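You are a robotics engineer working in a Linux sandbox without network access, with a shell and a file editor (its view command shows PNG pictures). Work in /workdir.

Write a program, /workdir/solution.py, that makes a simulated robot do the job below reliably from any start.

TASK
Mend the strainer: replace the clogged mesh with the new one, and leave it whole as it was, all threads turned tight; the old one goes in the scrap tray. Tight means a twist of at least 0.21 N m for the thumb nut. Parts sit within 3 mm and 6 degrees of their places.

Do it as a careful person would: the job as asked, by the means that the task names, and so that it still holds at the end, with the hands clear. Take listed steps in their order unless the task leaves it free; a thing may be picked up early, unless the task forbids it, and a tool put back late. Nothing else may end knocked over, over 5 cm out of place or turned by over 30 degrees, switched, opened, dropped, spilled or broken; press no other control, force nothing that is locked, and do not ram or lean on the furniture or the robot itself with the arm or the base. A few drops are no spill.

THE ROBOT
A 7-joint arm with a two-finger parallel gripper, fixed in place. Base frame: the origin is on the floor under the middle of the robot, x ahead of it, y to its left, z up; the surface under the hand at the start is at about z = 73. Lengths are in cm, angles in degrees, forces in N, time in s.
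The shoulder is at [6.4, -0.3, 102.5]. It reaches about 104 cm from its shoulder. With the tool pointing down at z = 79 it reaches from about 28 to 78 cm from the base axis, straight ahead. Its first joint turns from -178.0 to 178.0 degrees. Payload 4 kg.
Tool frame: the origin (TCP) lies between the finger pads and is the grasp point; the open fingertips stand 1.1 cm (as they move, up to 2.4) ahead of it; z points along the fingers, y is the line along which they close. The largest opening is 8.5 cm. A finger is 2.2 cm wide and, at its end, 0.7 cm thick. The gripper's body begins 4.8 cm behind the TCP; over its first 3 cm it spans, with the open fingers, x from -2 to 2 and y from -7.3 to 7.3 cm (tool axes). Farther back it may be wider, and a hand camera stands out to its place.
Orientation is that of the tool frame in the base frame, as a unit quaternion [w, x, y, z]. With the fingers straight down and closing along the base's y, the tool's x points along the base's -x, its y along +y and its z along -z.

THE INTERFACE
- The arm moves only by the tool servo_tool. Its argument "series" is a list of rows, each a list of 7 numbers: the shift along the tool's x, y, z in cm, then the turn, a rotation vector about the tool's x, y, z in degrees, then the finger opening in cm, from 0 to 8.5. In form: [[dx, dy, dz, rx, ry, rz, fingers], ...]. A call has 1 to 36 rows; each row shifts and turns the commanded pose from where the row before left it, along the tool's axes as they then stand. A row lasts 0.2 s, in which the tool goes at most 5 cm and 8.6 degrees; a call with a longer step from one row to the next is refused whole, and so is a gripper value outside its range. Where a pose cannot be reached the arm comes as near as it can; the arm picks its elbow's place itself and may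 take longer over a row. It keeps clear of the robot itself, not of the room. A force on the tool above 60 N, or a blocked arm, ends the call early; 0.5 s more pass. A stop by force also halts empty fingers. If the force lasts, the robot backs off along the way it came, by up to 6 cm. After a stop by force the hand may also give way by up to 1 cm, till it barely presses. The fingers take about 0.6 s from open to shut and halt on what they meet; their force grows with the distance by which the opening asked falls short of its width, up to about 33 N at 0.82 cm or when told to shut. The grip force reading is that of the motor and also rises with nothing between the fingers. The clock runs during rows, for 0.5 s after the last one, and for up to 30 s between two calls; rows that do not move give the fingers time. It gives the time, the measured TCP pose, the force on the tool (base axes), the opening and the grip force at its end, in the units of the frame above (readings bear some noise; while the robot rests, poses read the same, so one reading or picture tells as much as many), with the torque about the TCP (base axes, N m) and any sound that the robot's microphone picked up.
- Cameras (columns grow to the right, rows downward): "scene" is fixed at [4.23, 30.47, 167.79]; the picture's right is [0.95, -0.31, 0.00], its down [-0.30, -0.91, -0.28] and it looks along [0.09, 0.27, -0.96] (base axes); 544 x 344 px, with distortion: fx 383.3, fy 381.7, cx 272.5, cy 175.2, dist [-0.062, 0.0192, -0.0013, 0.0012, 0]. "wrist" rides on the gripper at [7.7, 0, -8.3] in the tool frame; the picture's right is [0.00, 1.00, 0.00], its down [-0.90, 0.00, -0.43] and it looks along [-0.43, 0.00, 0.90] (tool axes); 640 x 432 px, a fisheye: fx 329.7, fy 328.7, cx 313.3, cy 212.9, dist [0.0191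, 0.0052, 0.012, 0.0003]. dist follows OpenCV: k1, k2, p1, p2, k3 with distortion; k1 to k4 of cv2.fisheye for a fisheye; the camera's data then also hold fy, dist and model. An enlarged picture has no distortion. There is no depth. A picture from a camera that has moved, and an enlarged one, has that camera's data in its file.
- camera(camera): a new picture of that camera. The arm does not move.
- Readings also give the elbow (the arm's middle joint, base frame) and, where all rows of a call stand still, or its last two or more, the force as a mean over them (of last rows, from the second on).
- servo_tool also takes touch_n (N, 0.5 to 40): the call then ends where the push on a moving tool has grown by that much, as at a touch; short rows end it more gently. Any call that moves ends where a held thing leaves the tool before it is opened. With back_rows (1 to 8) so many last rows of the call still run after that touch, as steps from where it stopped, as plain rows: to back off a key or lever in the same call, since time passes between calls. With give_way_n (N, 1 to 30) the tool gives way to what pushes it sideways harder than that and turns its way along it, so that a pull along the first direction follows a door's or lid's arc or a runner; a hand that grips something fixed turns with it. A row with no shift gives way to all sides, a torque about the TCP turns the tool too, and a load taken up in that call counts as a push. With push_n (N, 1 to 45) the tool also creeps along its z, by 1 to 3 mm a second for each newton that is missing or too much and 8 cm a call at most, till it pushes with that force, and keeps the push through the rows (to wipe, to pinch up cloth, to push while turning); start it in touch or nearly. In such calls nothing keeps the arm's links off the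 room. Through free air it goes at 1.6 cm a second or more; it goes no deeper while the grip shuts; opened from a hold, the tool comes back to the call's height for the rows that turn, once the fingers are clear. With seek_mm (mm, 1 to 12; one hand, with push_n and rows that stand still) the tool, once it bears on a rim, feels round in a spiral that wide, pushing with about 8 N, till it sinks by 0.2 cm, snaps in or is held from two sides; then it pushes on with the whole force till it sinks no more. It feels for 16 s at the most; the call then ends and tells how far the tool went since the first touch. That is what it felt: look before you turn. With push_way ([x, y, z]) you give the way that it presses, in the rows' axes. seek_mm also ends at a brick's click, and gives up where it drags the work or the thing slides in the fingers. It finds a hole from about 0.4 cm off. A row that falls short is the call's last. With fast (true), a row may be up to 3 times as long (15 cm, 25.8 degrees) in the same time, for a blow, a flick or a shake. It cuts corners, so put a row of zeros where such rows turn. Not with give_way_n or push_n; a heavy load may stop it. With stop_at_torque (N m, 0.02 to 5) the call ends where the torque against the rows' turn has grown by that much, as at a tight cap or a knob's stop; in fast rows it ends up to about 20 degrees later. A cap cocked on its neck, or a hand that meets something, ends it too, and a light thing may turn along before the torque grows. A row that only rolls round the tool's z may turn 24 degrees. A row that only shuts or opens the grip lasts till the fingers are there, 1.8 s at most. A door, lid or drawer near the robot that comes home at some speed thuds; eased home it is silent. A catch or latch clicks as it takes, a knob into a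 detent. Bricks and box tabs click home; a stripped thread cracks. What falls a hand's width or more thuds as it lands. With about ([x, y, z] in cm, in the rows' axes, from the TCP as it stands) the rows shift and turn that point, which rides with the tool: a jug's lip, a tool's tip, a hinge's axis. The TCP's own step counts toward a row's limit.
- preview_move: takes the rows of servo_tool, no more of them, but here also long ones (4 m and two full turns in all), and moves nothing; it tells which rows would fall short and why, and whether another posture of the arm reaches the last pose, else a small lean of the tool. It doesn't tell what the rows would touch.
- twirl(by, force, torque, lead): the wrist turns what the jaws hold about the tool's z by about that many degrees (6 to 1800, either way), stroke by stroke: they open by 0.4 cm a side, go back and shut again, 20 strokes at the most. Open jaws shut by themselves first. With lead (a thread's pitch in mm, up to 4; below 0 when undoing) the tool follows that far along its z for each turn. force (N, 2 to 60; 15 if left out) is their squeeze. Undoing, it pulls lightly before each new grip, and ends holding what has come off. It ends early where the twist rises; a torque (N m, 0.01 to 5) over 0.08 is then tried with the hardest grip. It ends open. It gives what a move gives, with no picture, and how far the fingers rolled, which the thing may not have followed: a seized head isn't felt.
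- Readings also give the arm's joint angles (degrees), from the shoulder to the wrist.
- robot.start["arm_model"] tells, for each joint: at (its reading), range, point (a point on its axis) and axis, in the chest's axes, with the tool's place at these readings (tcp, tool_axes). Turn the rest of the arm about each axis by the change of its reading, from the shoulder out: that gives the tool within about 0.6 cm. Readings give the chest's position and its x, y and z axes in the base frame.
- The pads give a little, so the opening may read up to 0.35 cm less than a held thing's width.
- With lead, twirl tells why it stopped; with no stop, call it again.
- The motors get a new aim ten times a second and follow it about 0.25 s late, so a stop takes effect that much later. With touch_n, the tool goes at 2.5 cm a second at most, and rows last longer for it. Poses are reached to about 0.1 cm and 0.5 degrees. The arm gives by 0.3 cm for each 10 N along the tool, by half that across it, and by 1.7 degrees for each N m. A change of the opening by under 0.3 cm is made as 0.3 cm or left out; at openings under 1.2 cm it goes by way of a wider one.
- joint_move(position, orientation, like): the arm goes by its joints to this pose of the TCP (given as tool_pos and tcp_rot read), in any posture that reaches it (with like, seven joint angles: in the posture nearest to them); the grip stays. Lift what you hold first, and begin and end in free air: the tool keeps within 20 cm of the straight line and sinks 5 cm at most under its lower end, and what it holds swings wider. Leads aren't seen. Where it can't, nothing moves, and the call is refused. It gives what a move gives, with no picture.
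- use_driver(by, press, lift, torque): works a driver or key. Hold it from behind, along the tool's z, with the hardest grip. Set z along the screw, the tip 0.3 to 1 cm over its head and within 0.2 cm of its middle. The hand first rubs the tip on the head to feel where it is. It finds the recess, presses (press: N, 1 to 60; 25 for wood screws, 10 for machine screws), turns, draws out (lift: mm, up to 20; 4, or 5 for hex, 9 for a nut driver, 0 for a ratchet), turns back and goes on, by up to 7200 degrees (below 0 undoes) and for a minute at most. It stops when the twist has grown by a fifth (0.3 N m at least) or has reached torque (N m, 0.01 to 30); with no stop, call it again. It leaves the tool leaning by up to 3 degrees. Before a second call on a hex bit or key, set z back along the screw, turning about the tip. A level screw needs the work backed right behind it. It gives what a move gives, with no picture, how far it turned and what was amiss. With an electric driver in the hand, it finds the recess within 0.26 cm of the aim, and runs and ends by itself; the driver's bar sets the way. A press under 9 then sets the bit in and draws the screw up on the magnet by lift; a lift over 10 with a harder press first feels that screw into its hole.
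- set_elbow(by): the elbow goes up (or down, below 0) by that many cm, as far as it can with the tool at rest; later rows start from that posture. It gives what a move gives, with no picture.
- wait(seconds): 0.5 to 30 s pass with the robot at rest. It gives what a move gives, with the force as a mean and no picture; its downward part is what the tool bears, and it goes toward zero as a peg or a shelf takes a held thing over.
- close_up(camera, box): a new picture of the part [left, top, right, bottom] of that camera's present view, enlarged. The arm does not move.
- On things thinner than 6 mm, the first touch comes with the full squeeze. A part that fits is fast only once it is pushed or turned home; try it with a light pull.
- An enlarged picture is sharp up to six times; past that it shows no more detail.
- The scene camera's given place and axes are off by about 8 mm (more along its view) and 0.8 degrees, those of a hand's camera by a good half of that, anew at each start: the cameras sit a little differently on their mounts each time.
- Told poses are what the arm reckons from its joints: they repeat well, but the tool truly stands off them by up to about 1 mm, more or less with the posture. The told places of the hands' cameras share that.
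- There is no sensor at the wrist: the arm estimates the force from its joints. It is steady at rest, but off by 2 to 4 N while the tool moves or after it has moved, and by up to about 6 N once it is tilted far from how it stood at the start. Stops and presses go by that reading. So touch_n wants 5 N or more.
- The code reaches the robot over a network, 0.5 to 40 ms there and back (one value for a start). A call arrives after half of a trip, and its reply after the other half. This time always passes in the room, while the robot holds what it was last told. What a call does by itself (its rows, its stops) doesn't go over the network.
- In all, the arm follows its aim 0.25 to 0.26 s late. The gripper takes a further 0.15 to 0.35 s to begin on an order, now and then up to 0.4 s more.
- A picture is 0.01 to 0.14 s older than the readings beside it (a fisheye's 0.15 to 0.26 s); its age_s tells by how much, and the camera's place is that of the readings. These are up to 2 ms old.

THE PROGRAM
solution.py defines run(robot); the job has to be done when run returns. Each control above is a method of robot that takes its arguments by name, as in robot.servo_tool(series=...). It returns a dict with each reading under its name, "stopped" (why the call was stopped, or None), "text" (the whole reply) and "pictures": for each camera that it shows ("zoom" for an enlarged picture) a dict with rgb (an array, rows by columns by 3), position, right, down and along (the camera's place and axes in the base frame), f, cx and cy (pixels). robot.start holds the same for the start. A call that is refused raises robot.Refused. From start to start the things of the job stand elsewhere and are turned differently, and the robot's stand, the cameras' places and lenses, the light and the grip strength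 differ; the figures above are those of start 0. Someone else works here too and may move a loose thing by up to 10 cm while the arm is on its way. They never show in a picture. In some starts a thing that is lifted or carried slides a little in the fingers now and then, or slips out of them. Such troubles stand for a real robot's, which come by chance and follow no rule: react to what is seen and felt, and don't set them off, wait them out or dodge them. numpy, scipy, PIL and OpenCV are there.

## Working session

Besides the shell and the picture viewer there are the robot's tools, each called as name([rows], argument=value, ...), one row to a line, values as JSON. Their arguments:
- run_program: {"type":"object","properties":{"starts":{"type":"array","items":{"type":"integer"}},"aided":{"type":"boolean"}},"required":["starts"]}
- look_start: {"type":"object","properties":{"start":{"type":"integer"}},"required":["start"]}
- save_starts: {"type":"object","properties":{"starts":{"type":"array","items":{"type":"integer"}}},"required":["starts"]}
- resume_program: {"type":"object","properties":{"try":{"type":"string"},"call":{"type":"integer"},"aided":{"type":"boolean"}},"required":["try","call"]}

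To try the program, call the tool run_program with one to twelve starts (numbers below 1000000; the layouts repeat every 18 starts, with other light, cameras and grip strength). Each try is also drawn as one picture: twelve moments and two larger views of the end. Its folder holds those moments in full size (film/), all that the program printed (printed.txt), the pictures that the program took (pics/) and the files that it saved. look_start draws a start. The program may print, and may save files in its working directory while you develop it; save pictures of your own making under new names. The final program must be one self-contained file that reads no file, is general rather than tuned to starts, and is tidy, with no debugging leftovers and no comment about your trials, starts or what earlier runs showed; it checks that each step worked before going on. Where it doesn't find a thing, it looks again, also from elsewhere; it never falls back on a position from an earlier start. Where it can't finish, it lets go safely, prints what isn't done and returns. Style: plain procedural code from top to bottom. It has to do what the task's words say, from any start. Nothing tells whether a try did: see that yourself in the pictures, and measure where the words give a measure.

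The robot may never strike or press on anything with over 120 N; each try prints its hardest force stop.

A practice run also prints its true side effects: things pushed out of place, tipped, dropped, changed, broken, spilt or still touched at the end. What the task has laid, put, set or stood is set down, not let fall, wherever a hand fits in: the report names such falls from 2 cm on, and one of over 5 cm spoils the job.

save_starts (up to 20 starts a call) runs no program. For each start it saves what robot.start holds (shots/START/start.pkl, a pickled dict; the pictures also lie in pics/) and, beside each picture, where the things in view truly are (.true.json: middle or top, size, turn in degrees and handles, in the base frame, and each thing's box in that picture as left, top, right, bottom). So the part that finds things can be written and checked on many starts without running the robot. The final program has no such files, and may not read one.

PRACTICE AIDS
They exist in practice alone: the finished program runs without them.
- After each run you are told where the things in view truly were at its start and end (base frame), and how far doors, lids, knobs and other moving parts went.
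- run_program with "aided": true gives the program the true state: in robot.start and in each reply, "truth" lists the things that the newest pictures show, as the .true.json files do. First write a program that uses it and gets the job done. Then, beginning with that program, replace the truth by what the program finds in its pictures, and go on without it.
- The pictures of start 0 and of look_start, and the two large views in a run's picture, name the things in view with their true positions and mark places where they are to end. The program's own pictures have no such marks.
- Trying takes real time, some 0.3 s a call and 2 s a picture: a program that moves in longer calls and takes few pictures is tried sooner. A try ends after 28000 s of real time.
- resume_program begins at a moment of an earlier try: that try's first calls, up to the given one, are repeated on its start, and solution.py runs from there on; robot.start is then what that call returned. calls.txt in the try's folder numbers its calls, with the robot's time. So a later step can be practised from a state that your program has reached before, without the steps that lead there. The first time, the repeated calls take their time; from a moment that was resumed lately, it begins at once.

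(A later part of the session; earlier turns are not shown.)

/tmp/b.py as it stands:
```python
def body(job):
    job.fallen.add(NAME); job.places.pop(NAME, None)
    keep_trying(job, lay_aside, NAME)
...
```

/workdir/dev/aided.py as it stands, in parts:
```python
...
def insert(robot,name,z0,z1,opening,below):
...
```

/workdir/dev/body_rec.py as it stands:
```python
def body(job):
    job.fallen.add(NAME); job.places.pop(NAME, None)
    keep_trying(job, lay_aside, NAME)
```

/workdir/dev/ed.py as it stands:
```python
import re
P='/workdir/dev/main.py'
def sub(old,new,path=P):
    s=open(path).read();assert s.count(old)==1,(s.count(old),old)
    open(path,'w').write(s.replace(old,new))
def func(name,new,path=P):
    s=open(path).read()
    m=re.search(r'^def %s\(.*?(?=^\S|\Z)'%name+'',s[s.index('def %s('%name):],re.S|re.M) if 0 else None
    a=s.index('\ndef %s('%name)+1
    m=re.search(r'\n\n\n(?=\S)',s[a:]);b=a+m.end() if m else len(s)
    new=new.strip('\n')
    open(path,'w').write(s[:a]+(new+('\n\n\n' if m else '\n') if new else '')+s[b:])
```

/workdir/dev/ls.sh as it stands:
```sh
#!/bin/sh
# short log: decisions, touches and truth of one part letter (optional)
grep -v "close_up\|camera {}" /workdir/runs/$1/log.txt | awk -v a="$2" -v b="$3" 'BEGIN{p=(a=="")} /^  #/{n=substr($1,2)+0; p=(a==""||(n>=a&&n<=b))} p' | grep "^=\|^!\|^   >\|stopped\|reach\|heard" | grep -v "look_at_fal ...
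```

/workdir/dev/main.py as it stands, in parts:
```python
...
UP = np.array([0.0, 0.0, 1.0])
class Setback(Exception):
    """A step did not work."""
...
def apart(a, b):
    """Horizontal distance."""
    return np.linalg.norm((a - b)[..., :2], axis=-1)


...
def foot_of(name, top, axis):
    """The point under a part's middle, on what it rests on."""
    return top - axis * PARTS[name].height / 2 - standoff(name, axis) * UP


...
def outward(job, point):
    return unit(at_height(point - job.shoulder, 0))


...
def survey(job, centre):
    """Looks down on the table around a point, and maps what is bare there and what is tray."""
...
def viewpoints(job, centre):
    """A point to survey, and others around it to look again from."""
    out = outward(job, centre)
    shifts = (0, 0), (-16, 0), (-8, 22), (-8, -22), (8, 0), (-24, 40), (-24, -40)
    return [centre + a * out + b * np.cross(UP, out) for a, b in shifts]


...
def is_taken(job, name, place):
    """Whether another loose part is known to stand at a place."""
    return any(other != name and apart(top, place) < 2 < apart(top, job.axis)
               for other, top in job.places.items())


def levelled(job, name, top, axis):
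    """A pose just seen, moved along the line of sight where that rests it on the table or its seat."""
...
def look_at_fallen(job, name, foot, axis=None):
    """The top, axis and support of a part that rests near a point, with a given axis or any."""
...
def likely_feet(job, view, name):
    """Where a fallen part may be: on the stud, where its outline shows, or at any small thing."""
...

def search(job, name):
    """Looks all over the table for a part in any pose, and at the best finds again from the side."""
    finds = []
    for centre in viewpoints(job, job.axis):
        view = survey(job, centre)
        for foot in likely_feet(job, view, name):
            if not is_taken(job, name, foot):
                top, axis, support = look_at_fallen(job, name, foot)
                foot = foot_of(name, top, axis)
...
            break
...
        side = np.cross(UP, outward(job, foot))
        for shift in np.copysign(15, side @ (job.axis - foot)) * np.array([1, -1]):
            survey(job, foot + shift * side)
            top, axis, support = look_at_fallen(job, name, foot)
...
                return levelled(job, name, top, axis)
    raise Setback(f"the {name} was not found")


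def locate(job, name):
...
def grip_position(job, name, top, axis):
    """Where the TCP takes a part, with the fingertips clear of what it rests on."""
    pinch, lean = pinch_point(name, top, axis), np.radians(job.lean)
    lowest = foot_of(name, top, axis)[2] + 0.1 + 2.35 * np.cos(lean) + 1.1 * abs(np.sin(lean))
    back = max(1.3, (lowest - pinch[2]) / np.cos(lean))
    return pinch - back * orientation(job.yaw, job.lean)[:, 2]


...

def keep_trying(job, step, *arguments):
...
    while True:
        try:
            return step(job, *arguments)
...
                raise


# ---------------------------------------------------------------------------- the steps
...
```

```bash
cd /workdir; python - <<'E'
import sys;sys.path.insert(0,'dev')
from ed import *
func('search','''
def search(job, name):
    """Looks all over the table for a part in any pose, and at the best finds again from the side."""
    finds = []
    for centre in viewpoints(job, job.axis):
        view = survey(job, centre)
        for foot in likely_feet(job, view, name):
            if not is_taken(job, name, foot):
                top, axis, support = look_at_fallen(job, name, foot)
                foot = foot_of(name, top, axis)
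                if support > 0.6 and foot[2] > job.table - 1.2 and not is_taken(job, name, foot):
                    finds.append((support - 0.006 * max(apart(foot, job.axis) - 25, 0), foot))
        if any(merit > 0.72 for merit, _ in finds):
            break
    for _, foot in sorted(finds, key=lambda find: -find[0])[:4]:
        side = np.cross(UP, outward(job, foot))
        for shift in np.copysign(15, side @ (job.axis - foot)) * np.array([1, -1]):
            survey(job, foot + shift * side)
            top, axis, support = look_at_fallen(job, name, foot)
            if support > 0.64:
                return levelled(job, name, top, axis)
    raise Setback(f"the {name} was not found")
''')
func('keep_trying','''
def keep_trying(job, step, *arguments):
    """Does a step, and begins it anew after a setback, unless the same one keeps coming."""
    setbacks = []
    while True:
        try:
            return step(job, *arguments)
        except (Setback, job.robot.Refused) as setback:
            setbacks.append(str(setback))
            limit = 15 if "slipped" in setbacks[-1] else 2 if "not found" in setbacks[-1] else 5
            if setbacks.count(setbacks[-1]) >= limit or len(setbacks) >= 30:
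                raise
''')
sub("+ 0.25 + 2.35 * np.cos(lean)","+ 0.1 + 2.35 * np.cos(lean)")
E
(cat dev/body_rec.py; echo "NAME='cover'") > /tmp/b.py; python dev/resume.py 012_start4 80 /tmp/b.py
```

```text
built 74 lay_aside cover ['nut', 'cover', 'retainer', 'old mesh']
```

resume_program(try="012_start4", call=80, aided=true)

```text
start 4: the program ran to its end; ended at 459 s after 57 calls; force stops 0; side effects: none; picture: runs/016_start4/film.png
truly, at the start (base frame, cm): new mesh middle [38.8, 48.7, 76.1], turned 16.0 degrees; mesh retainer middle [52.4, 42.5, 83.7], turned -45.0 degrees; strainer cover middle [52.4, 42.5, 80.7], turned -45.0 degrees; thumb nut middle [52.4, 42.5, 86.1], turned -45.0 degrees; clogged mesh middle [52.4, 42.5, 79.9], turned -45.0 degrees; scrap top [62.3, 24.4, 73.4], turned -78.0 degrees; neck seal middle [23.4, 65.1, 73.6], turned -45.0 degrees
truly, at the end (base frame, cm): new mesh middle [38.8, 48.7, 76.1], turned 16.0 degrees; mesh retainer middle [52.4, 42.5, 83.7], turned -45.0 degrees; strainer cover middle [45.5, 28.7, 77.7], turned -7.0 degrees; thumb nut middle [38.0, 37.0, 73.8], turned 37.0 degrees; clogged mesh middle [52.4, 42.5, 79.9], turned -45.0 degrees; scrap top [62.3, 24.4, 73.4], turned -78.0 degrees; scrap tray middle [62.3, 24.4, 74.1], turned -78.0 degrees; leaflet middle [68.5, 57.8, 86.3], turned -40.0 degrees; neck seal middle [23.4, 65.1, 73.6], turned -45.0 degrees
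calls 137
```

```bash
cd /workdir; dev/ls.sh $(ls runs | tail -1) | grep -v likely_feet
```

```text
===== lay_aside cover
   > look_at_fallen cover foot [24.54 41.05 72.5 ] axis [-0.97  0.24  0.  ] sup 0.73
   > look_at_fallen cover foot [16.53 42.99 72.9 ] axis [ 0.97 -0.24 -0.  ] sup 0.85
   > look_at_fallen cover foot [16.49 43.02 72.79] axis [ 0.97 -0.24 -0.01] sup 0.83
   > choose_turn cover roll -84 lean -20
   > look_at_fallen cover foot [16.48 43.09 72.96] axis [ 0.97 -0.24  0.  ] sup 0.81
   > note_hold hold [1.35 0.   0.75] upright 70
   > free_spot [29.6  46.92 73.01]
   > choose_turn cover roll 30 lean 70
  #106 servo {'touch_n': 6.5, 'n': 36} t 398.2 [29.67, 45.81, 82.83] F [0.9, -1.1, 1.9] tz -0.16 gap 5.59 34.6 q7 44.4 TOUCH 26
   > turn_and_lay 
   > look_at_fallen cover foot [29.64 46.82 72.97] axis [ 0.01 -0.    1.  ] sup 0.93
   > look_at_fallen cover foot [29.63 46.89 72.91] axis [ 0.   -0.02  1.  ] sup 0.93
   > look_at_fallen cover foot [29.53 46.82 72.85] axis [0.02 0.   1.  ] sup 0.93
   > look_at_fallen cover foot [29.61 46.84 73.01] axis [ 0. -0.  1.] sup 0.94
   > choose_turn cover roll 0 lean 0
   > fit_part cover top [29.61 46.92 82.35] axis [-0.  0.  1.] sup 0.99 col 1.00 err [ 0.01  0.02 -0.02]
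   > note_hold hold [ 0.03 -0.   -0.29] upright 0
   > free_spot [45.44 28.59 73.01]
   > choose_turn cover roll 0 lean 0
   > fit_part cover top [45.28 28.52 97.06] axis [-0.    0.01  1.  ] sup 0.90 col 1.00 err [-0.02  0.02 -0.12]
   > measure_hold hold [ 0.    0.   -0.22] lean 0.1
   > fit_part cover top [45.51 28.71 86.43] axis [ 0. -0.  1.] sup 0.94 col 1.00 err [ 0.01  0.01 -0.04]
   > measure_hold hold [ 0.01 -0.01 -0.23] lean 0.1
  #134 servo {'touch_n': 6.5, 'n': 36} t 456.1 [45.5, 28.66, 82.07] F [1.0, -0.8, 2.7] tz -0.01 gap 5.59 35.0 q7 5.1 TOUCH 36
   > fit_part cover top [45.5  28.72 82.31] axis [0. 0. 1.] sup 0.99 col 1.00 err [-0.    0.02 -0.07]
```

```bash
cd /workdir; wc -l dev/main.py; sed -n 1,420p dev/main.py
```

```text
1177 dev/main.py
"""Replaces the strainer's clogged mesh. Lengths are in cm, angles in degrees.

The strainer is a stack on a stud: mesh, retainer, cover, thumb nut. A part's place is the middle
of its top. The hand's pose is a position, a yaw about the vertical and a lean about the line
along which the fingers close; its roll is the yaw counted from the direction of the arm.
"""
from collections import namedtuple
from types import SimpleNamespace

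import cv2
import numpy as np
from scipy.optimize import least_squares
from scipy.spatial.transform import Rotation

# rims: depths of the wall's edges under the top; underside, where it differs from the top: depth of
# the wall's end, radius of the foot and of its bore; seat: the top over the table when assembled;
# squeeze: the opening asked for; colour: ranges of redness and blueness, counted from the table's.
Part = namedtuple("Part", "radius bore height rims underside seat squeeze colour")
PARTS = {
    "nut": Part(1.57, 0.42, 1.6, (1.12,), (1.12, 0.98, 0.5), 13.95, 0.0, (-0.4, 0.4, -3.0, 0.45)),
    "cover": Part(2.8, 0.47, 9.35, (0.95,), (9.35, 2.8, 2.4), 12.35, 0.0, (-3.0, 0.0, 0.35, 3.0)),
    "retainer": Part(1.9, 0.54, 1.4, (1.4,), None, 11.4, 0.0, (0.18, 3.0, -0.3, 0.6)),
    "old mesh": Part(1.8, 1.22, 6.2, (0.7, 6.2), None, 10.0, 3.2, (-0.03, 0.4, -3.0, 0.15)),
    "new mesh": Part(1.8, 1.22, 6.2, (0.7, 6.2), None, 10.0, 3.2, (-0.3, 0.03, 0.1, 0.5)),
}
TABLE_GUESS = 73.0
STUD_TOP = 13.25
BASE_RADIUS, BASE_HEIGHT = 6.5, 3.0
TRAY_SIZE, TRAY_FLOOR = np.array([11.0, 14.0]), 0.4
PITCH = 0.125
NUT_GRIP = 1.05
TIGHT = 0.35

UPPER_ARM, FOREARM, WRIST_LENGTH, ARM_REACH = 42.1, 31.4, 30.95, 72.3
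ROLLS = np.arange(-150, 151, 15.0)
LEAST_LEAN, MOST_LEAN = -20.0, 70.0
FINGERTIPS = 2.2
HOVER = 4.0
CELL = 0.5
UP = np.array([0.0, 0.0, 1.0])


class Setback(Exception):
    """A step did not work."""


def unit(v):
    return v / (np.linalg.norm(v, axis=-1, keepdims=True) + 1e-9)


def grid(*ranges):
    return np.stack(np.meshgrid(*ranges, indexing="ij"), -1).reshape(-1, len(ranges))


def square(span, step):
    steps = np.arange(-span, span + step / 2, step)
    return grid(steps, steps, [0.0])


def circle(radius, count=16):
    angle = np.linspace(0, 2 * np.pi, count, endpoint=False)
    return radius * np.stack([np.cos(angle), np.sin(angle), 0 * angle], -1)


def at_height(point, z):
    return np.array([point[0], point[1], z])


def apart(a, b):
    """Horizontal distance."""
    return np.linalg.norm((a - b)[..., :2], axis=-1)


def standoff(name, axes):
    """How high a part's middle lies over what it rests on."""
    part, upness = PARTS[name], np.clip(np.abs(axes[..., 2:]), 0, 1)
    return upness * part.height / 2 + np.sqrt(1 - upness**2) * part.radius


def foot_of(name, top, axis):
    """The point under a part's middle, on what it rests on."""
    return top - axis * PARTS[name].height / 2 - standoff(name, axis) * UP


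def resting_poses(name, feet, axes):
    """Tops and axes of a part that rests on each of the points, with each of the axes."""
    tops = feet[:, None] - foot_of(name, 0, axes)
    return tops.reshape(-1, 3), np.tile(axes, (len(feet), 1))


def tilted_axes(tilt, count):
    return circle(np.sin(np.radians(tilt)), count) + np.cos(np.radians(tilt)) * UP


# ---------------------------------------------------------------------------- pictures

def corrected(picture, error):
    """The picture with its camera's data corrected by a shift, a turn and a percentage of scale."""
    axes = np.array([picture["right"], picture["down"], picture["along"]], float).T
    view = dict(picture)
    view["eye"] = picture["position"] + axes @ error[:3]
    view["axes"] = axes @ Rotation.from_rotvec(error[3:6], degrees=True).as_matrix()
    view["focal"] = np.array([picture["f"], picture.get("fy", picture["f"])]) * (1 + error[6] / 100)
    return view


def project(view, points):
    """Pixels of points given in the base frame."""
    x, y, z = np.moveaxis((points - view["eye"]) @ view["axes"], -1, 0)
    if view.get("model") == "fisheye":
        r = np.hypot(x, y) + 1e-9
        angle = np.arctan2(r, z)
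        gain = angle * np.polyval([*view["dist"][::-1], 1.0], angle**2) / r
        a, b = x * gain, y * gain
    else:
        a, b = x / np.maximum(z, 1e-3), y / np.maximum(z, 1e-3)
        if view.get("model") == "radial":
            k1, k2, p1, p2, k3 = view["dist"]
            r2 = np.minimum(a * a + b * b, 1.5)
            gain = 1 + r2 * (k1 + r2 * (k2 + r2 * k3))
            a, b = (a * gain + 2 * p1 * a * b + p2 * (r2 + 2 * a * a),
                    b * gain + 2 * p2 * a * b + p1 * (r2 + 2 * b * b))
    return np.stack([a, b], -1) * view["focal"] + [view["cx"], view["cy"]]


def pixels_per_cm(view, point):
    return view["f"] / np.linalg.norm(point - view["eye"], axis=-1)


def sample(image, pixels):
    """The image's values at pixels, zero outside it."""
    flat = pixels.reshape(-1, 2).astype(np.float32)
    sheet = np.pad(flat, ((0, -len(flat) % 1024), (0, 0))).reshape(-1, 1024, 2)
    values = cv2.remap(image, sheet, None, cv2.INTER_LINEAR).reshape(-1, *image.shape[2:])
    return values[:len(flat)].reshape(*pixels.shape[:-1], *image.shape[2:])


def tints(view):
    """Redness, blueness and brightness of each pixel, on a log scale."""
    smooth = cv2.GaussianBlur(view["rgb"].astype(np.float32), (0, 0), 1.0)
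    red, green, blue = np.moveaxis(np.log(smooth + 6), -1, 0)
    return np.dstack([red - green, blue - green, green])


def table_tint(view):
    """Redness and blueness of the wood that fills most of a picture."""
    values = tints(view).reshape(-1, 3)
    warm = values[(values[:, 0] > -0.02) & (values[:, 1] < -0.12) & (values[:, 2] > 3.5)]
    values = warm if len(warm) > 1000 else values
    tint = np.median(values, 0)
    for _ in range(3):
        nearest = np.argsort(np.abs(values - tint) @ [2, 1, 0])[:len(values) // 2]
        tint = np.median(values[nearest], 0)
    return tint * [1, 1, 0]


def tints_at(view, points):
    return np.moveaxis(sample(tints(view), project(view, points)) - view["table tint"], -1, 0)


def surfaces(view, points):
    """Which points look like the bare table, and which like the yellow tray."""
    red, blue, bright = tints_at(view, points)
    bare = (np.abs(red) < 0.07) & (blue > -0.15) & (blue < 0.15) & (bright > 3.2)
    yellow = (red > -0.06) & (red < 0.3) & (blue < -0.22) & (bright > 2.5)
    return bare, yellow


def sight_lines(tops, axes, eye):
    """For each pose, how far the eye is over the top and off the axis, and two ways across it."""
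    above = ((eye - tops) * axes).sum(-1, keepdims=True)
    near = eye - tops - above * axes
    away = np.linalg.norm(near, axis=-1, keepdims=True) + 1e-6
    return above, away, unit(near)[:, None], unit(np.cross(axes, near))[:, None]


def colour_shares(view, name, tops, axes):
    """For each pose, the share of the part's top end that has its colour."""
    part = PARTS[name]
    ring = circle((part.radius + max(part.bore, 0.6 * part.radius)) / 2, 12)
    _, _, near, side = sight_lines(tops, axes, view["eye"])
    middles = tops - 0.4 * (1 - axes[:, 2:]) * axes
    red, blue, bright = tints_at(view, middles[:, None] + ring[:, :1] * near + ring[:, 1:2] * side)
    low_red, high_red, low_blue, high_blue = part.colour
    fits = (red > low_red) & (red < high_red) & (blue > low_blue) & (blue < high_blue)
    return (fits & (bright > 1)).mean(1)


def outline(name, tops, axes, eye, count):
    """Points, tangents and visibility of a part's edges, for each of its poses."""
    part = PARTS[name]
    above, away, near, side = sight_lines(tops, axes, eye)
    fallen = axes[:, 2:] < 0.8
    tops, axes = tops[:, None], axes[:, None]
    rings = [(radius, 0, 180, above > 0.3 * away, radius == part.radius)
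             for radius in (part.radius, part.bore)]
    rings += [(part.radius, depth, 65, False, True) for depth in part.rims]
    if part.underside and fallen.any():
        wall, foot, bore = part.underside
        below = -above - part.height > 0.3 * away
        rings += [(part.radius, wall, 180, below, False), (bore, part.height, 180, below, False),
                  (foot, part.height, 65, False, fallen)]
    points, tangents, seen = [], [], []
    for radius, depth, span, face_seen, on_wall in rings:
        n = count // (4 if span < 180 or radius < 0.6 else 2 if radius < part.radius else 1)
        angle = np.radians(span * ((np.arange(n) + 0.5) / n * 2 - 1))
        cos, sin = np.cos(angle)[:, None], np.sin(angle)[:, None]
        points.append(tops - depth * axes + radius * (cos * near + sin * side))
        tangents.append(cos * side - sin * near)
        seen.append(face_seen | (on_wall & (away * cos.T > 1.3 * radius)))
    depth = np.linspace(0.15, 0.85, int(count * part.rims[-1] / 24))[:, None] * part.rims[-1]
    cos = np.minimum(part.radius / away, 1)[:, None]
    for sign in (-1, 1):
        flank = part.radius * (cos * near + sign * np.sqrt(1 - cos**2) * side)
        points.append(tops - depth * axes + flank)
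        tangents.append(axes + 0 * depth)
        seen.append(np.repeat(away > 1.3 * part.radius, len(depth), 1))
    return np.concatenate(points, 1), np.concatenate(tangents, 1), np.concatenate(seen, 1)


def image_normals(view, points, tangents):
    pixels = project(view, points)
    along = unit(project(view, points + 0.05 * tangents) - pixels)
    return pixels, along[..., ::-1] * [1, -1]


def log_image(view, blur):
    return cv2.GaussianBlur(np.log(view["rgb"].astype(np.float32) + 25), (0, 0), blur)


def edge_scores(view, name, tops, axes, step):
    """How well each pose of a part, a step apart, explains the picture's edges: about 0 to 1."""
    blur = max(0.9, 0.5 * step * pixels_per_cm(view, tops.mean(0)))
    image = log_image(view, blur)
    gx, gy = cv2.Sobel(image, -1, 1, 0) * blur / 3.2, cv2.Sobel(image, -1, 0, 1) * blur / 3.2
    total = (gx * gx + gy * gy).sum(2) + 0.12**2
    field = np.dstack([(gx * gx - gy * gy).sum(2) / total, 2 * (gx * gy).sum(2) / total])
    scores = []
    for first in range(0, len(tops), 4000):
        batch = slice(first, first + 4000)
        points, tangents, seen = outline(name, tops[batch], axes[batch], view["eye"], 32)
        pixels, normals = image_normals(view, points, tangents)
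        edge, nx, ny = sample(field, pixels), normals[..., 0], normals[..., 1]
        match = edge[..., 0] * (nx * nx - ny * ny) + edge[..., 1] * 2 * nx * ny
        scores.append((match * seen).sum(1) / np.maximum(seen.sum(1), 1))
    return np.concatenate(scores)


def likely_poses(view, name, tops, axes, step, centre):
    """A few of the given poses that look most like the part; those near a centre count more."""
    shares = colour_shares(view, name, tops, axes)
    tops, axes, shares = tops[shares > 0.5], axes[shares > 0.5], shares[shares > 0.5]
    poses = []
    if len(tops):
        scores = edge_scores(view, name, tops, axes, step) * shares
        scores *= 1 - 0.01 * apart(tops, centre)
        feet = foot_of(name, tops, axes)
        while len(poses) < 5 and scores.max() > 0.1:
            best = scores.argmax()
            poses.append((tops[best], axes[best]))
            scores[apart(feet, feet[best]) < 2.5] = 0
    return poses


def likely_places(view, name, centre, span):
    """The likeliest places of an upright part within a span of a point, and at its height."""
    tops = centre + square(span, 0.25)
    return [top for top, _ in likely_poses(view, name, tops, 0 * tops + UP, 0.25, centre)]


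def trace_edges(view, name, top, axis, width):
    """Outline points of a posed part, and the nearest clear edge across each within a width."""
    points, tangents, seen = outline(name, top[None], axis[None], view["eye"], 120)
    points, tangents = points[seen], tangents[seen]
    pixels, normals = image_normals(view, points, tangents)
    offsets = np.linspace(-1, 1, 41)
    across = normals[:, None]
    line = pixels[:, None] + offsets[:, None] * width * pixels_per_cm(view, top) * across
    image = log_image(view, 1.3)
    contrast = np.linalg.norm(sample(image, line + 2 * across) - sample(image, line - 2 * across),
                              axis=-1)
    peaks = (contrast[:, 1:-1] >= np.maximum(contrast[:, :-2], contrast[:, 2:]))
    weights = (np.sqrt(contrast) * np.exp(-0.5 * offsets**2))[:, 1:-1] * peaks
    rows, best = np.arange(len(points)), weights.argmax(1) + 1
    size = np.array(view["rgb"].shape[1::-1])
    found = peaks.any(1) & (contrast[rows, best] > 0.04)
    found &= ((line > 3) & (line < size - 4)).all((1, 2))
    return points[found], line[rows, best][found], normals[found], len(points)


def edge_misses(view, points, pixels, normals):
    """Distances in cm between projected points and their edges."""
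    return ((project(view, points) - pixels) * normals).sum(-1) / pixels_per_cm(view, points)


def softened(misses):
    return np.sign(misses) * np.sqrt(np.log1p((misses / 0.03)**2))


def fit_part(view, name, tops, axes, step, frame, freedom):
    """The best of the given poses, refined by up to so many cm and degrees in the frame's axes.

    Returns the top, the axis and the share of the outline that lies on edges."""
    best = edge_scores(view, name, tops, axes, step).argmax()

    def posed(change):
        turn = Rotation.from_rotvec(frame @ (change * freedom)[3:], degrees=True)
        return tops[best] + frame @ (change * freedom)[:3], turn

    def misses(change):
        top, turn = posed(change)
        return edge_misses(view, top + turn.apply(local), pixels, normals)

    change = np.zeros(6)
    for width in (0.25, 0.15, 0.1):
        top, turn = posed(change)
        points, pixels, normals, total = trace_edges(view, name, top, turn.apply(axes[best]), width)
        if len(points) < 10:
            return tops[best], axes[best], 0.0
        local = turn.inv().apply(points - top)
        change = least_squares(lambda d: np.r_[softened(misses(d)), 3 * d], change, max_nfev=25).x
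    top, turn = posed(change)
    axis = turn.apply(axes[best])
    return top, axis, (np.abs(misses(change)) < 0.04).sum() / total


def fit_upright(view, name, top, span, rise):
    """An upright part within a span of its expected top and a rise of its expected height."""
    steps = np.arange(-span, span + 0.01, 0.12)
    tops = top + grid(steps, steps, np.linspace(-rise, rise, 1 + 2 * int(rise / 0.4)))
    top, _, support = fit_part(view, name, tops, 0 * tops + UP, 0.12, np.eye(3),
                               np.array([1, 1, min(rise, 1), 0.01, 0.01, 0]))
    return top, support * (colour_shares(view, name, top[None], UP[None])[0] > 0.4)


def fit_resting(view, name, foot, axes):
    """A part that rests near a point, with about one of the given axes."""
    tops, axes = resting_poses(name, foot + square(1.5, 0.3), axes)
    best = edge_scores(view, name, tops, axes, 0.3).argmax()
    foot, sight = foot_of(name, tops[best], axes[best]), unit(tops[best] - view["eye"])
    feet = np.concatenate([foot + depth * sight + square(0.36, 0.12) for depth in (-1, 0, 1)])
    turns = Rotation.from_rotvec(np.outer([-6, -3, 0, 3, 6], UP), degrees=True)
    top, axis, support = fit_part(view, name, *resting_poses(name, feet, turns.apply(axes[best])),
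                                  0.12, np.eye(3), np.array([1, 1, 1, 4, 4, 8]))
    support = (support + edge_scores(view, name, top[None], axis[None], 0.06)[0]) / 2
    return top, axis, support * (colour_shares(view, name, top[None], axis[None])[0] > 0.4)


def fit_any_way(view, name, foot):
    """A part near a point, whether it stands, lies, leans or is upside down."""
    def plausibility(fit):
        # Leaning is rare, and an underside shows its edges less clearly than a top.
        _, (_, _, upness), support = fit
        return support - 0.08 * (0.15 < abs(upness) < 0.99) + 0.06 * (upness < -0.9)

    leaning = np.concatenate([tilted_axes(tilt, 18) for tilt in (15, 30, 45, 60, 75)])
    fits = [fit_resting(view, name, foot, axes) for axes in (UP[None], tilted_axes(90, 36), leaning)]
    if PARTS[name].underside:
        fits += [fit_resting(view, name, foot, axes)
                 for axes in (-UP[None], -fits[1][1][None], -leaning)]
    return max(fits, key=plausibility)


def solve_camera(sightings, top):
    """The hand camera's errors and the cover's top at a given height, from the cover's edges."""
    def misses(d):
        centre = top + [d[7], d[8], 0]
        return np.concatenate([edge_misses(corrected(picture, d[:7]), centre + rim, pixels, normals)
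                               for picture, rim, pixels, normals in sightings])

    priors = np.array([4, 4, 3, 5, 5, 5, 2, 0, 0])
    d = least_squares(lambda d: np.r_[misses(d) / 0.1, priors * d], np.zeros(9)).x
    d = least_squares(lambda d: np.r_[softened(misses(d)), priors * d], d).x
    return d[:7], top + [d[7], d[8], 0], np.mean(np.abs(misses(d)) < 0.04)


# ---------------------------------------------------------------------------- the arm

def orientation(yaw, lean):
    return Rotation.from_euler("ZY", [yaw, 180 + lean], degrees=True).as_matrix()


def yaw_at(job, point, roll):
    x, y, _ = point - job.shoulder
    return np.degrees(np.arctan2(y, x)) + 180 + roll


def outward(job, point):
    return unit(at_height(point - job.shoulder, 0))


def overreach(job, position, rotation):
    """By how much a pose lies beyond the arm's easy reach, or bends the wrist too far."""
    wrist = position - WRIST_LENGTH * rotation[:, 2] - job.shoulder
    span = np.linalg.norm(wrist)
    cos = np.clip((FOREARM**2 + span**2 - UPPER_ARM**2) / (2 * FOREARM * span), -1, 1)
    forearm = cos * wrist / span + np.sqrt(1 - cos**2) * unit(wrist * wrist[2] / span**2 - UP)
    bend = np.degrees(np.arccos(np.clip(forearm @ rotation[:, 2], -1, 1)))
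    return max(span - ARM_REACH, 26 - span, (bend - 110) / 4, 0)


def note(job, reading):
    """Takes in a reading, and tells why its call was stopped."""
    w, x, y, z = reading["tcp_rot"]
    job.reading = reading
    job.position = np.array(reading["tool_pos"], float)
    job.rotation = Rotation.from_quat([x, y, z, w]).as_matrix()
    return reading.get("stopped") or ""


def hand_angles(job):
    """The measured yaw, counted on as the last joint has turned, and the lean."""
    rough = yaw_at(job, job.position, job.reading["joint angles"][6])
    yaw = np.degrees(np.arctan2(-job.rotation[0, 1], job.rotation[1, 1]))
    lean = np.degrees(np.arctan2(job.rotation[2, 0], -job.rotation[2, 2]))
    return np.array([rough + (yaw - rough + 180) % 360 - 180, lean])


def move(job, target, step=4.0, **stops):
    """Moves the TCP straight to a point, turning to the wanted yaw and lean. True if it was stopped.
```

```bash
cd /workdir; sed -n 420,820p dev/main.py
```

```text
    """Moves the TCP straight to a point, turning to the wanted yaw and lean. True if it was stopped.

    The rows start from the measured pose, so each move takes out what the last one left."""
    start, angles, wanted = job.position, hand_angles(job), np.array([job.yaw, job.lean])
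    count = int(max(np.linalg.norm(target - start) / step, np.linalg.norm(wanted - angles) / 6.5)) + 1
    rows, rotation = [], job.rotation
    for share in np.arange(1, count + 1) / count:
        turned = orientation(*(angles + share * (wanted - angles)))
        turn = Rotation.from_matrix(rotation.T @ turned).as_rotvec(degrees=True)
        rows.append([*map(float, rotation.T @ (target - start) / count), *map(float, turn), job.gap])
        rotation = turned
    if not stops:
        rows += [[0, 0, 0, 0, 0, 0, job.gap]] * 2
    for first in range(0, len(rows), 36):
        if note(job, job.robot.servo_tool(series=rows[first:first + 36], **stops)):
            return True
    return False


def travel(job, target):
    """A move through free air, which has to arrive with whatever the hand holds."""
    stopped = move(job, target, step=2.5 if job.held else 4.0)
    check_hold(job)
    if stopped or np.linalg.norm(job.position - target) > 2.0:
        raise Setback("the arm did not get where it should")


def rise(job, height):
    if job.position[2] < height - 0.5:
        travel(job, at_height(job.position, height))


def sink(job, target):
    """Brings the hand over a point, and down to it slowly."""
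    travel(job, at_height(target, max(target[2], job.table + 20)))
    if move(job, target + 0.5 * UP, step=0.5, touch_n=12):
        rise(job, job.table + 20)
        raise Setback("something is in the hand's way")
    travel(job, target)


def straighten_arm(job, point):
    """Brings the arm into its plain posture, with the hand high and toward a point."""
    rise(job, job.table + 39)
    position = at_height(job.shoulder + 45 * outward(job, point), job.table + 39)
    job.yaw, job.lean = yaw_at(job, position, 0), 0.0
    x, y, z, w = map(float, Rotation.from_matrix(orientation(job.yaw, 0)).as_quat())
    note(job, job.robot.joint_move(position=position.tolist(), orientation=[w, x, y, z],
                                   like=[float(job.yaw - 180), 20, 0, 75, 0, 85, 0]))


def feel_down(job, target, slack, force=6):
    """Lowers the hand gently. True if it gets to within the slack over the target, or under it."""
    for _ in range(2):
        touched = move(job, target, step=0.12, touch_n=force)
        check_hold(job)
        if not touched or job.position[2] < target[2] + slack:
            return True
    return False


def set_fingers(job, gap):
    job.gap = float(gap)
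    note(job, job.robot.servo_tool(series=[[0, 0, 0, 0, 0, 0, job.gap]] * 2))


def grips(job, name):
    part = PARTS[name]
    narrowest = max(2 * part.radius - 0.45, part.squeeze + 0.15)
    return narrowest < job.reading["finger_gap"] < 2 * part.radius + 0.3


def check_hold(job):
    if job.held and not grips(job, job.held):
        name, job.held = job.held, None
        job.places.pop(name, None)
        job.fallen.add(name)
        note(job, job.robot.wait(seconds=2))
        raise Setback(f"the {name} slipped out of the fingers")


def opening_for(name):
    return min(2 * PARTS[name].radius + 2.4, 7.8)


def hand_points(gap):
    """The hand's outline in the tool frame: fingers, links, body, wrist and camera."""
    corners = [(1.1, gap / 2 + 0.7, 2.3), (1.1, gap / 2 + 1.5, -0.5), (2, 6, -3), (2, 7.3, -4.8),
               (2, 4, -4.8), (2, 1.3, -4.8), (4, 2.5, -7.8), (5, 5, -17), (5, 5, -25), (5, 5, -34)]
    camera = grid([5.5, 8, 10], [-2.5, 0, 2.5], [-6.3])
    signs = grid([-1, 1], [-1, 1], [1])
    return np.concatenate([(np.array(corners)[:, None] * signs).reshape(-1, 3), camera])


# ---------------------------------------------------------------------------- looking

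def wrist_view(job, picture):
    view = corrected(picture, job.camera_error)
    view["table tint"] = job.table_tint
    return view


def enlarge(job, point, size):
    """An enlarged picture of the hand camera, reaching so far around a point."""
    lens = dict(job.lens, position=job.position + job.rotation @ job.lens["position"])
    for key in ("right", "down", "along"):
        lens[key] = job.rotation @ job.lens[key]
    view = corrected(lens, job.camera_error)
    limit = np.array(lens["rgb"].shape[1::-1])
    half = np.clip(size * pixels_per_cm(view, point), 45, limit.min() / 2 - 1)
    middle = np.clip(project(view, point), half, limit - half)
    box = [int(v) for v in (*(middle - half), *(middle + half))]
    return wrist_view(job, job.robot.close_up(camera="wrist", box=box)["pictures"]["zoom"])


def look_closely(job, name, top, span=1.0, rise=0.15):
    """The place of an upright part that is expected near a point, or None."""
    view = enlarge(job, top, PARTS[name].radius + span + 1.5)
    top, support = fit_upright(view, name, top, span, rise)
    return top if support > 0.55 else None


def survey(job, centre):
    """Looks down on the table around a point, and maps what is bare there and what is tray."""
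    rise(job, job.table + 19)
    distance = np.clip(apart(centre, job.shoulder) - 10, 34, 60)
    position = at_height(job.shoulder + distance * outward(job, centre), job.table + 38)
    job.yaw, job.lean = yaw_at(job, position, 0), 12.0
    job.gap = job.gap if job.held else 8.5
    rise(job, job.table + 24)
    travel(job, position)
    picture = job.robot.camera(camera="wrist")["pictures"]["wrist"]
    if job.table_tint is None:
        job.table_tint = table_tint(picture | {"rgb": picture["rgb"][:int(picture["cy"])]})
    view = wrist_view(job, picture)
    job.cells = at_height(centre, job.table + 1) + square(45, CELL)
    job.bare, job.yellow = surfaces(view, job.cells)
    return view


def viewpoints(job, centre):
    """A point to survey, and others around it to look again from."""
    out = outward(job, centre)
    shifts = (0, 0), (-16, 0), (-8, 22), (-8, -22), (8, 0), (-24, 40), (-24, -40)
    return [centre + a * out + b * np.cross(UP, out) for a, b in shifts]


def as_image(cells):
    """The values of a square map's cells, in rows and columns."""
    return cells.reshape(int(np.sqrt(len(cells))), -1)


def depth_within(mask):
    """For each cell of the map, how far it lies inside a region, whose specks don't count."""
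    smooth = cv2.medianBlur(as_image(mask).astype(np.uint8), 3)
    return cv2.distanceTransform(np.pad(smooth, 1), cv2.DIST_L2, 5)[1:-1, 1:-1].ravel() * CELL


def seat(job, name):
    return at_height(job.axis, job.table + PARTS[name].seat)


def find_strainer(job):
    """Finds the cover's blue cap, roughly with the scene camera and then from above."""
    scene = corrected(job.robot.start["pictures"]["scene"], np.zeros(7))
    scene["table tint"] = table_tint(scene)
    height = job.table + PARTS["cover"].seat
    sight = scene["axes"][:, 2]
    middle = scene["eye"] + sight * (height - scene["eye"][2]) / sight[2]
    guesses = [place for place in likely_places(scene, "cover", middle, 45)
               if apart(place, job.shoulder) < ARM_REACH]
    guesses = guesses[:2] + viewpoints(job, middle)

    job.yaw, job.lean = hand_angles(job)
    straighten_arm(job, guesses[0])
    for guess in guesses:
        view = survey(job, guess)
        for place in likely_places(view, "cover", guess, 30):
            top = look_closely(job, "cover", place, span=1.0, rise=2.5)
            if top is not None:
                job.axis = top
                return
    raise Setback("the strainer was not found")


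def calibrate(job):
    """Finds the stud's axis and the camera's errors by circling the cover, its height by touch."""
    top, sightings = seat(job, "cover"), []
    job.lean = 0.0
    for roll, height in ((0, 13), (-120, 13), (-120, 4), (0, 4), (120, 4), (120, 13)):
        job.yaw = yaw_at(job, top, roll)
        travel(job, top + height * UP - 0.3 * (height - 4) * outward(job, top))
        view = enlarge(job, top, 5)
        seen, support = fit_upright(view, "cover", top, 1.8, 2.0)
        if support > 0.5:
            points, pixels, normals, _ = trace_edges(view, "cover", seen, UP, 0.08)
            rim = apart(points, seen) > 2
            sightings.append((view, (points - seen)[rim], pixels[rim], normals[rim]))
    if len(sightings) < 4:
        raise Setback("the cover was not seen clearly")
    _, top, _ = solve_camera(sightings, top)

    job.yaw, job.gap = yaw_at(job, top, 90), 4.4
    travel(job, top + 5.5 * UP)
    travel(job, top + 4.5 * UP)
    if not move(job, top + 0.5 * UP, step=0.08, touch_n=7):
        raise Setback("the cover was not felt")
    top[2] = job.position[2] - FINGERTIPS
    move(job, job.position + 0.5 * UP)
    job.camera_error, job.axis, agreement = solve_camera(sightings, top)
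    job.table = top[2] - PARTS["cover"].seat
    if agreement < 0.6:
        raise Setback("the views of the cover do not agree")
    job.places = {name: seat(job, name) for name in ("nut", "cover", "retainer", "old mesh")}


def is_taken(job, name, place):
    """Whether another loose part is known to stand at a place."""
    return any(other != name and apart(top, place) < 2 < apart(top, job.axis)
               for other, top in job.places.items())


def levelled(job, name, top, axis):
    """A pose just seen, moved along the line of sight where that rests it on the table or its seat."""
    sight = top - job.position - job.rotation @ job.lens["position"]
    for level in (job.table, seat(job, name)[2] - PARTS[name].height):
        error = foot_of(name, top, axis)[2] - level
        if abs(error) < max(0.6, 0.03 * np.linalg.norm(sight)):
            return top - sight * error / sight[2], axis
    return top, axis


def look_at_fallen(job, name, foot, axis=None):
    """The top, axis and support of a part that rests near a point, with a given axis or any."""
    part = PARTS[name]
    view = enlarge(job, foot + part.radius * UP, part.height / 2 + part.radius + 2)
    if axis is None:
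        return fit_any_way(view, name, foot)
    return fit_resting(view, name, foot, axis[None])


def likely_feet(job, view, name):
    """Where a fallen part may be: on the stud, where its outline shows, or at any small thing."""
    part = PARTS[name]
    near_things = depth_within(job.bare) < 0.4 * part.height + 0.7
    on_table = depth_within(~job.bare & ~job.yellow) < 5
    feet = [at_height(job.axis, job.table + BASE_HEIGHT) + square(4, CELL),
            job.cells[near_things & on_table & (apart(job.cells, job.shoulder) < 85)] - UP]
    feet += [top + square(2.5, CELL) for top in job.places.values()]
    axes = np.r_[[UP, -UP], tilted_axes(90, 16 + 2 * int(part.height))]
    poses = likely_poses(view, name, *resting_poses(name, np.concatenate(feet), axes), CELL, job.axis)
    feet = [foot_of(name, *pose) for pose in poses]

    labels = cv2.connectedComponents(as_image(~job.bare).astype(np.uint8))[1].ravel()
    sizes = np.bincount(labels) * CELL**2
    for label in np.flatnonzero((sizes > 0.8) & (sizes < 20)):
        middle = job.cells[labels == label].mean(0)
        if (colour_shares(view, name, middle[None], UP[None])[0] > 0.3
                and all(apart(middle, foot) > 1 for foot in feet)):
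            feet.append(middle - UP)
    feet.sort(key=lambda foot: apart(foot, job.axis))
    return [seat(job, name) + (lift - part.height) * UP for lift in (0, 2)] + feet[:14]


def search(job, name):
    """Looks all over the table for a part in any pose, and at the best finds again from the side."""
    finds = []
    for centre in viewpoints(job, job.axis):
        view = survey(job, centre)
        for foot in likely_feet(job, view, name):
            if not is_taken(job, name, foot):
                top, axis, support = look_at_fallen(job, name, foot)
                foot = foot_of(name, top, axis)
                if support > 0.6 and foot[2] > job.table - 1.2 and not is_taken(job, name, foot):
                    finds.append((support - 0.006 * max(apart(foot, job.axis) - 25, 0), foot))
        if any(merit > 0.72 for merit, _ in finds):
            break
    for _, foot in sorted(finds, key=lambda find: -find[0])[:4]:
        side = np.cross(UP, outward(job, foot))
        for shift in np.copysign(15, side @ (job.axis - foot)) * np.array([1, -1]):
            survey(job, foot + shift * side)
            top, axis, support = look_at_fallen(job, name, foot)
            if support > 0.64:
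                return levelled(job, name, top, axis)
    raise Setback(f"the {name} was not found")


def locate(job, name):
    """The top and axis of a part. It is looked for where it was left, near there, then anywhere."""
    if name not in job.fallen:
        view = survey(job, job.axis)
        known = [job.places[name]] if name in job.places else []
        standing = at_height(job.places.get(name, job.axis), job.table + PARTS[name].height)
        for place in known + likely_places(view, name, standing, 14 if known else 40):
            top = None if is_taken(job, name, place) else look_closely(job, name, place, rise=0.5)
            if top is not None:
                job.places[name], _ = levelled(job, name, top, UP)
                return job.places[name], UP
    job.places.pop(name, None)
    job.fallen.add(name)
    return search(job, name)


def find_tray(job):
    """The middle of the tray's floor: where its outline holds the most yellow and the least table."""
    for centre in viewpoints(job, job.axis):
        survey(job, centre)
        evidence, fits = as_image(job.yellow * 1.0 - job.bare), []
        for angle in range(0, 180, 6):
            turned = Rotation.from_euler("z", angle, degrees=True).apply(square(9, CELL))
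            inside = (np.abs(turned[:, :2]) < TRAY_SIZE / 2).all(1)
            fits.append(cv2.filter2D(evidence, -1, as_image(inside / inside.sum())).ravel())
        fit = np.max(fits, 0)
        if fit.max() > 0.5:
            return at_height(job.cells[fit > fit.max() - 0.02].mean(0), job.table + TRAY_FLOOR)
    raise Setback("the scrap tray was not found")


def free_spot(job, name, nearest=42):
    """A bare spot of the surveyed table, well clear of everything, and not too near or far."""
    room = np.minimum(depth_within(job.bare), apart(job.cells, job.axis) - BASE_RADIUS)
    for other, top in job.places.items():
        if other != name:
            room = np.minimum(room, apart(job.cells, top) - PARTS[other].radius)
    distance = apart(job.cells, job.shoulder)
    awkward = np.abs(distance - np.clip(distance, nearest, 58))
    best = (np.minimum(room, 9) - 0.4 * awkward - 0.08 * apart(job.cells, job.axis)).argmax()
    if room[best] < 4.5:
        raise Setback(f"there is no room to lay the {name} down")
    return at_height(job.cells[best], job.table)


def obstacles(job, name, point):
    """Tops of upright columns around a part's place that the hand has to keep clear of."""
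    # What is neither table nor tray is taken to be the higher the wider it is.
    heights = np.clip(2.5 * depth_within(~job.bare & ~job.yellow) - 5, 2.5, 30)
    distance = apart(job.cells, point)
    near = (depth_within(~job.bare) > 0) & (distance > PARTS[name].radius + 1.5) & (distance < 36)
    columns = [np.c_[job.cells[near, :2], job.table + heights[near]][::3],
               at_height(job.axis, job.table + BASE_HEIGHT) + circle(BASE_RADIUS, 32)]
    if apart(job.axis, point) > 2:
        columns.append(at_height(job.axis, job.table + STUD_TOP) + circle(0.4))
    columns += [place + circle(PARTS[other].radius) for other, place in job.places.items()
                if other != name and apart(place, point) > 2]
    return np.concatenate(columns)


def carry_height(job, name):
    """The height of a part's top at which it passes over the stud."""
    return job.table + STUD_TOP + 1.5 + PARTS[name].height


def choose_turn(job, name, point, rolls, leans, goal=None):
    """Sets the yaw and lean that best pinch a point, clear what is near it and also reach a goal.

    The first of the leans is preferred."""
    columns, hand = obstacles(job, name, point), hand_points(opening_for(name))

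    def too_far(place, roll, lean):
        rotation = orientation(yaw_at(job, place, roll), lean)
        return max(overreach(job, at_height(place, height) - 1.5 * rotation[:, 2], rotation)
                   for height in (place[2], carry_height(job, name) - 1))

    def merit(roll, lean):
        points = point + (hand - [0, 0, 1.5]) @ orientation(yaw_at(job, point, roll), lean).T
        gaps = points[:, None] - columns
        gaps[..., 2] = np.maximum(gaps[..., 2], 0)
        clearances = np.minimum(np.linalg.norm(gaps, axis=-1).min(1), 2.5)
        return (clearances.min() + clearances.mean() - 3 * too_far(point, roll, lean)
                - 0.02 * abs(lean - leans[0]) - 0.001 * abs(roll))

    at_goal = {lean: 0 if goal is None else min(too_far(goal, roll, lean) for roll in ROLLS)
               for lean in leans}
    roll, job.lean = max(grid(rolls, leans), key=lambda turn: merit(*turn) - 3 * at_goal[turn[1]])
    job.yaw = yaw_at(job, point, roll)


# ---------------------------------------------------------------------------- handling parts

def measure_hold(job):
    """Sees how the held part sits in the fingers, and leans the hand so that it hangs upright."""
    name, frame = job.held, job.rotation
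    view = enlarge(job, job.position + frame @ job.hold, 4.5)
    for slide, tilt in ((0.5, 6), (2.0, 30)):
        shifts = np.arange(-slide, slide + 0.01, 0.125)
        poses = grid(shifts, shifts, np.radians(job.lean + np.arange(-tilt, tilt + 1, 6)))
        tops = job.position + (job.hold * [1, 0, 1] + poses[:, [0, 0, 1]] * [1, 0, 1]) @ frame.T
        axes = np.c_[np.sin(poses[:, 2]), 0 * poses[:, 2], -np.cos(poses[:, 2])] @ frame.T
        top, axis, support = fit_part(view, name, tops, axes, 0.125, frame,
                                      np.array([0.5, 0.1, 0.5, 0.01, 8, 0]))
        if support > 0.55:
            job.hold, axis = frame.T @ (top - job.position), frame.T @ axis
            upright = np.degrees(np.arctan2(axis[0], -axis[2]))
            if abs(upright - job.lean) > 2:
                job.lean = job.upright = upright
            return


def tcp_for(job, top):
    """Where the TCP is when the held part's top is at a point."""
    return top - orientation(job.yaw, job.lean) @ job.hold
```

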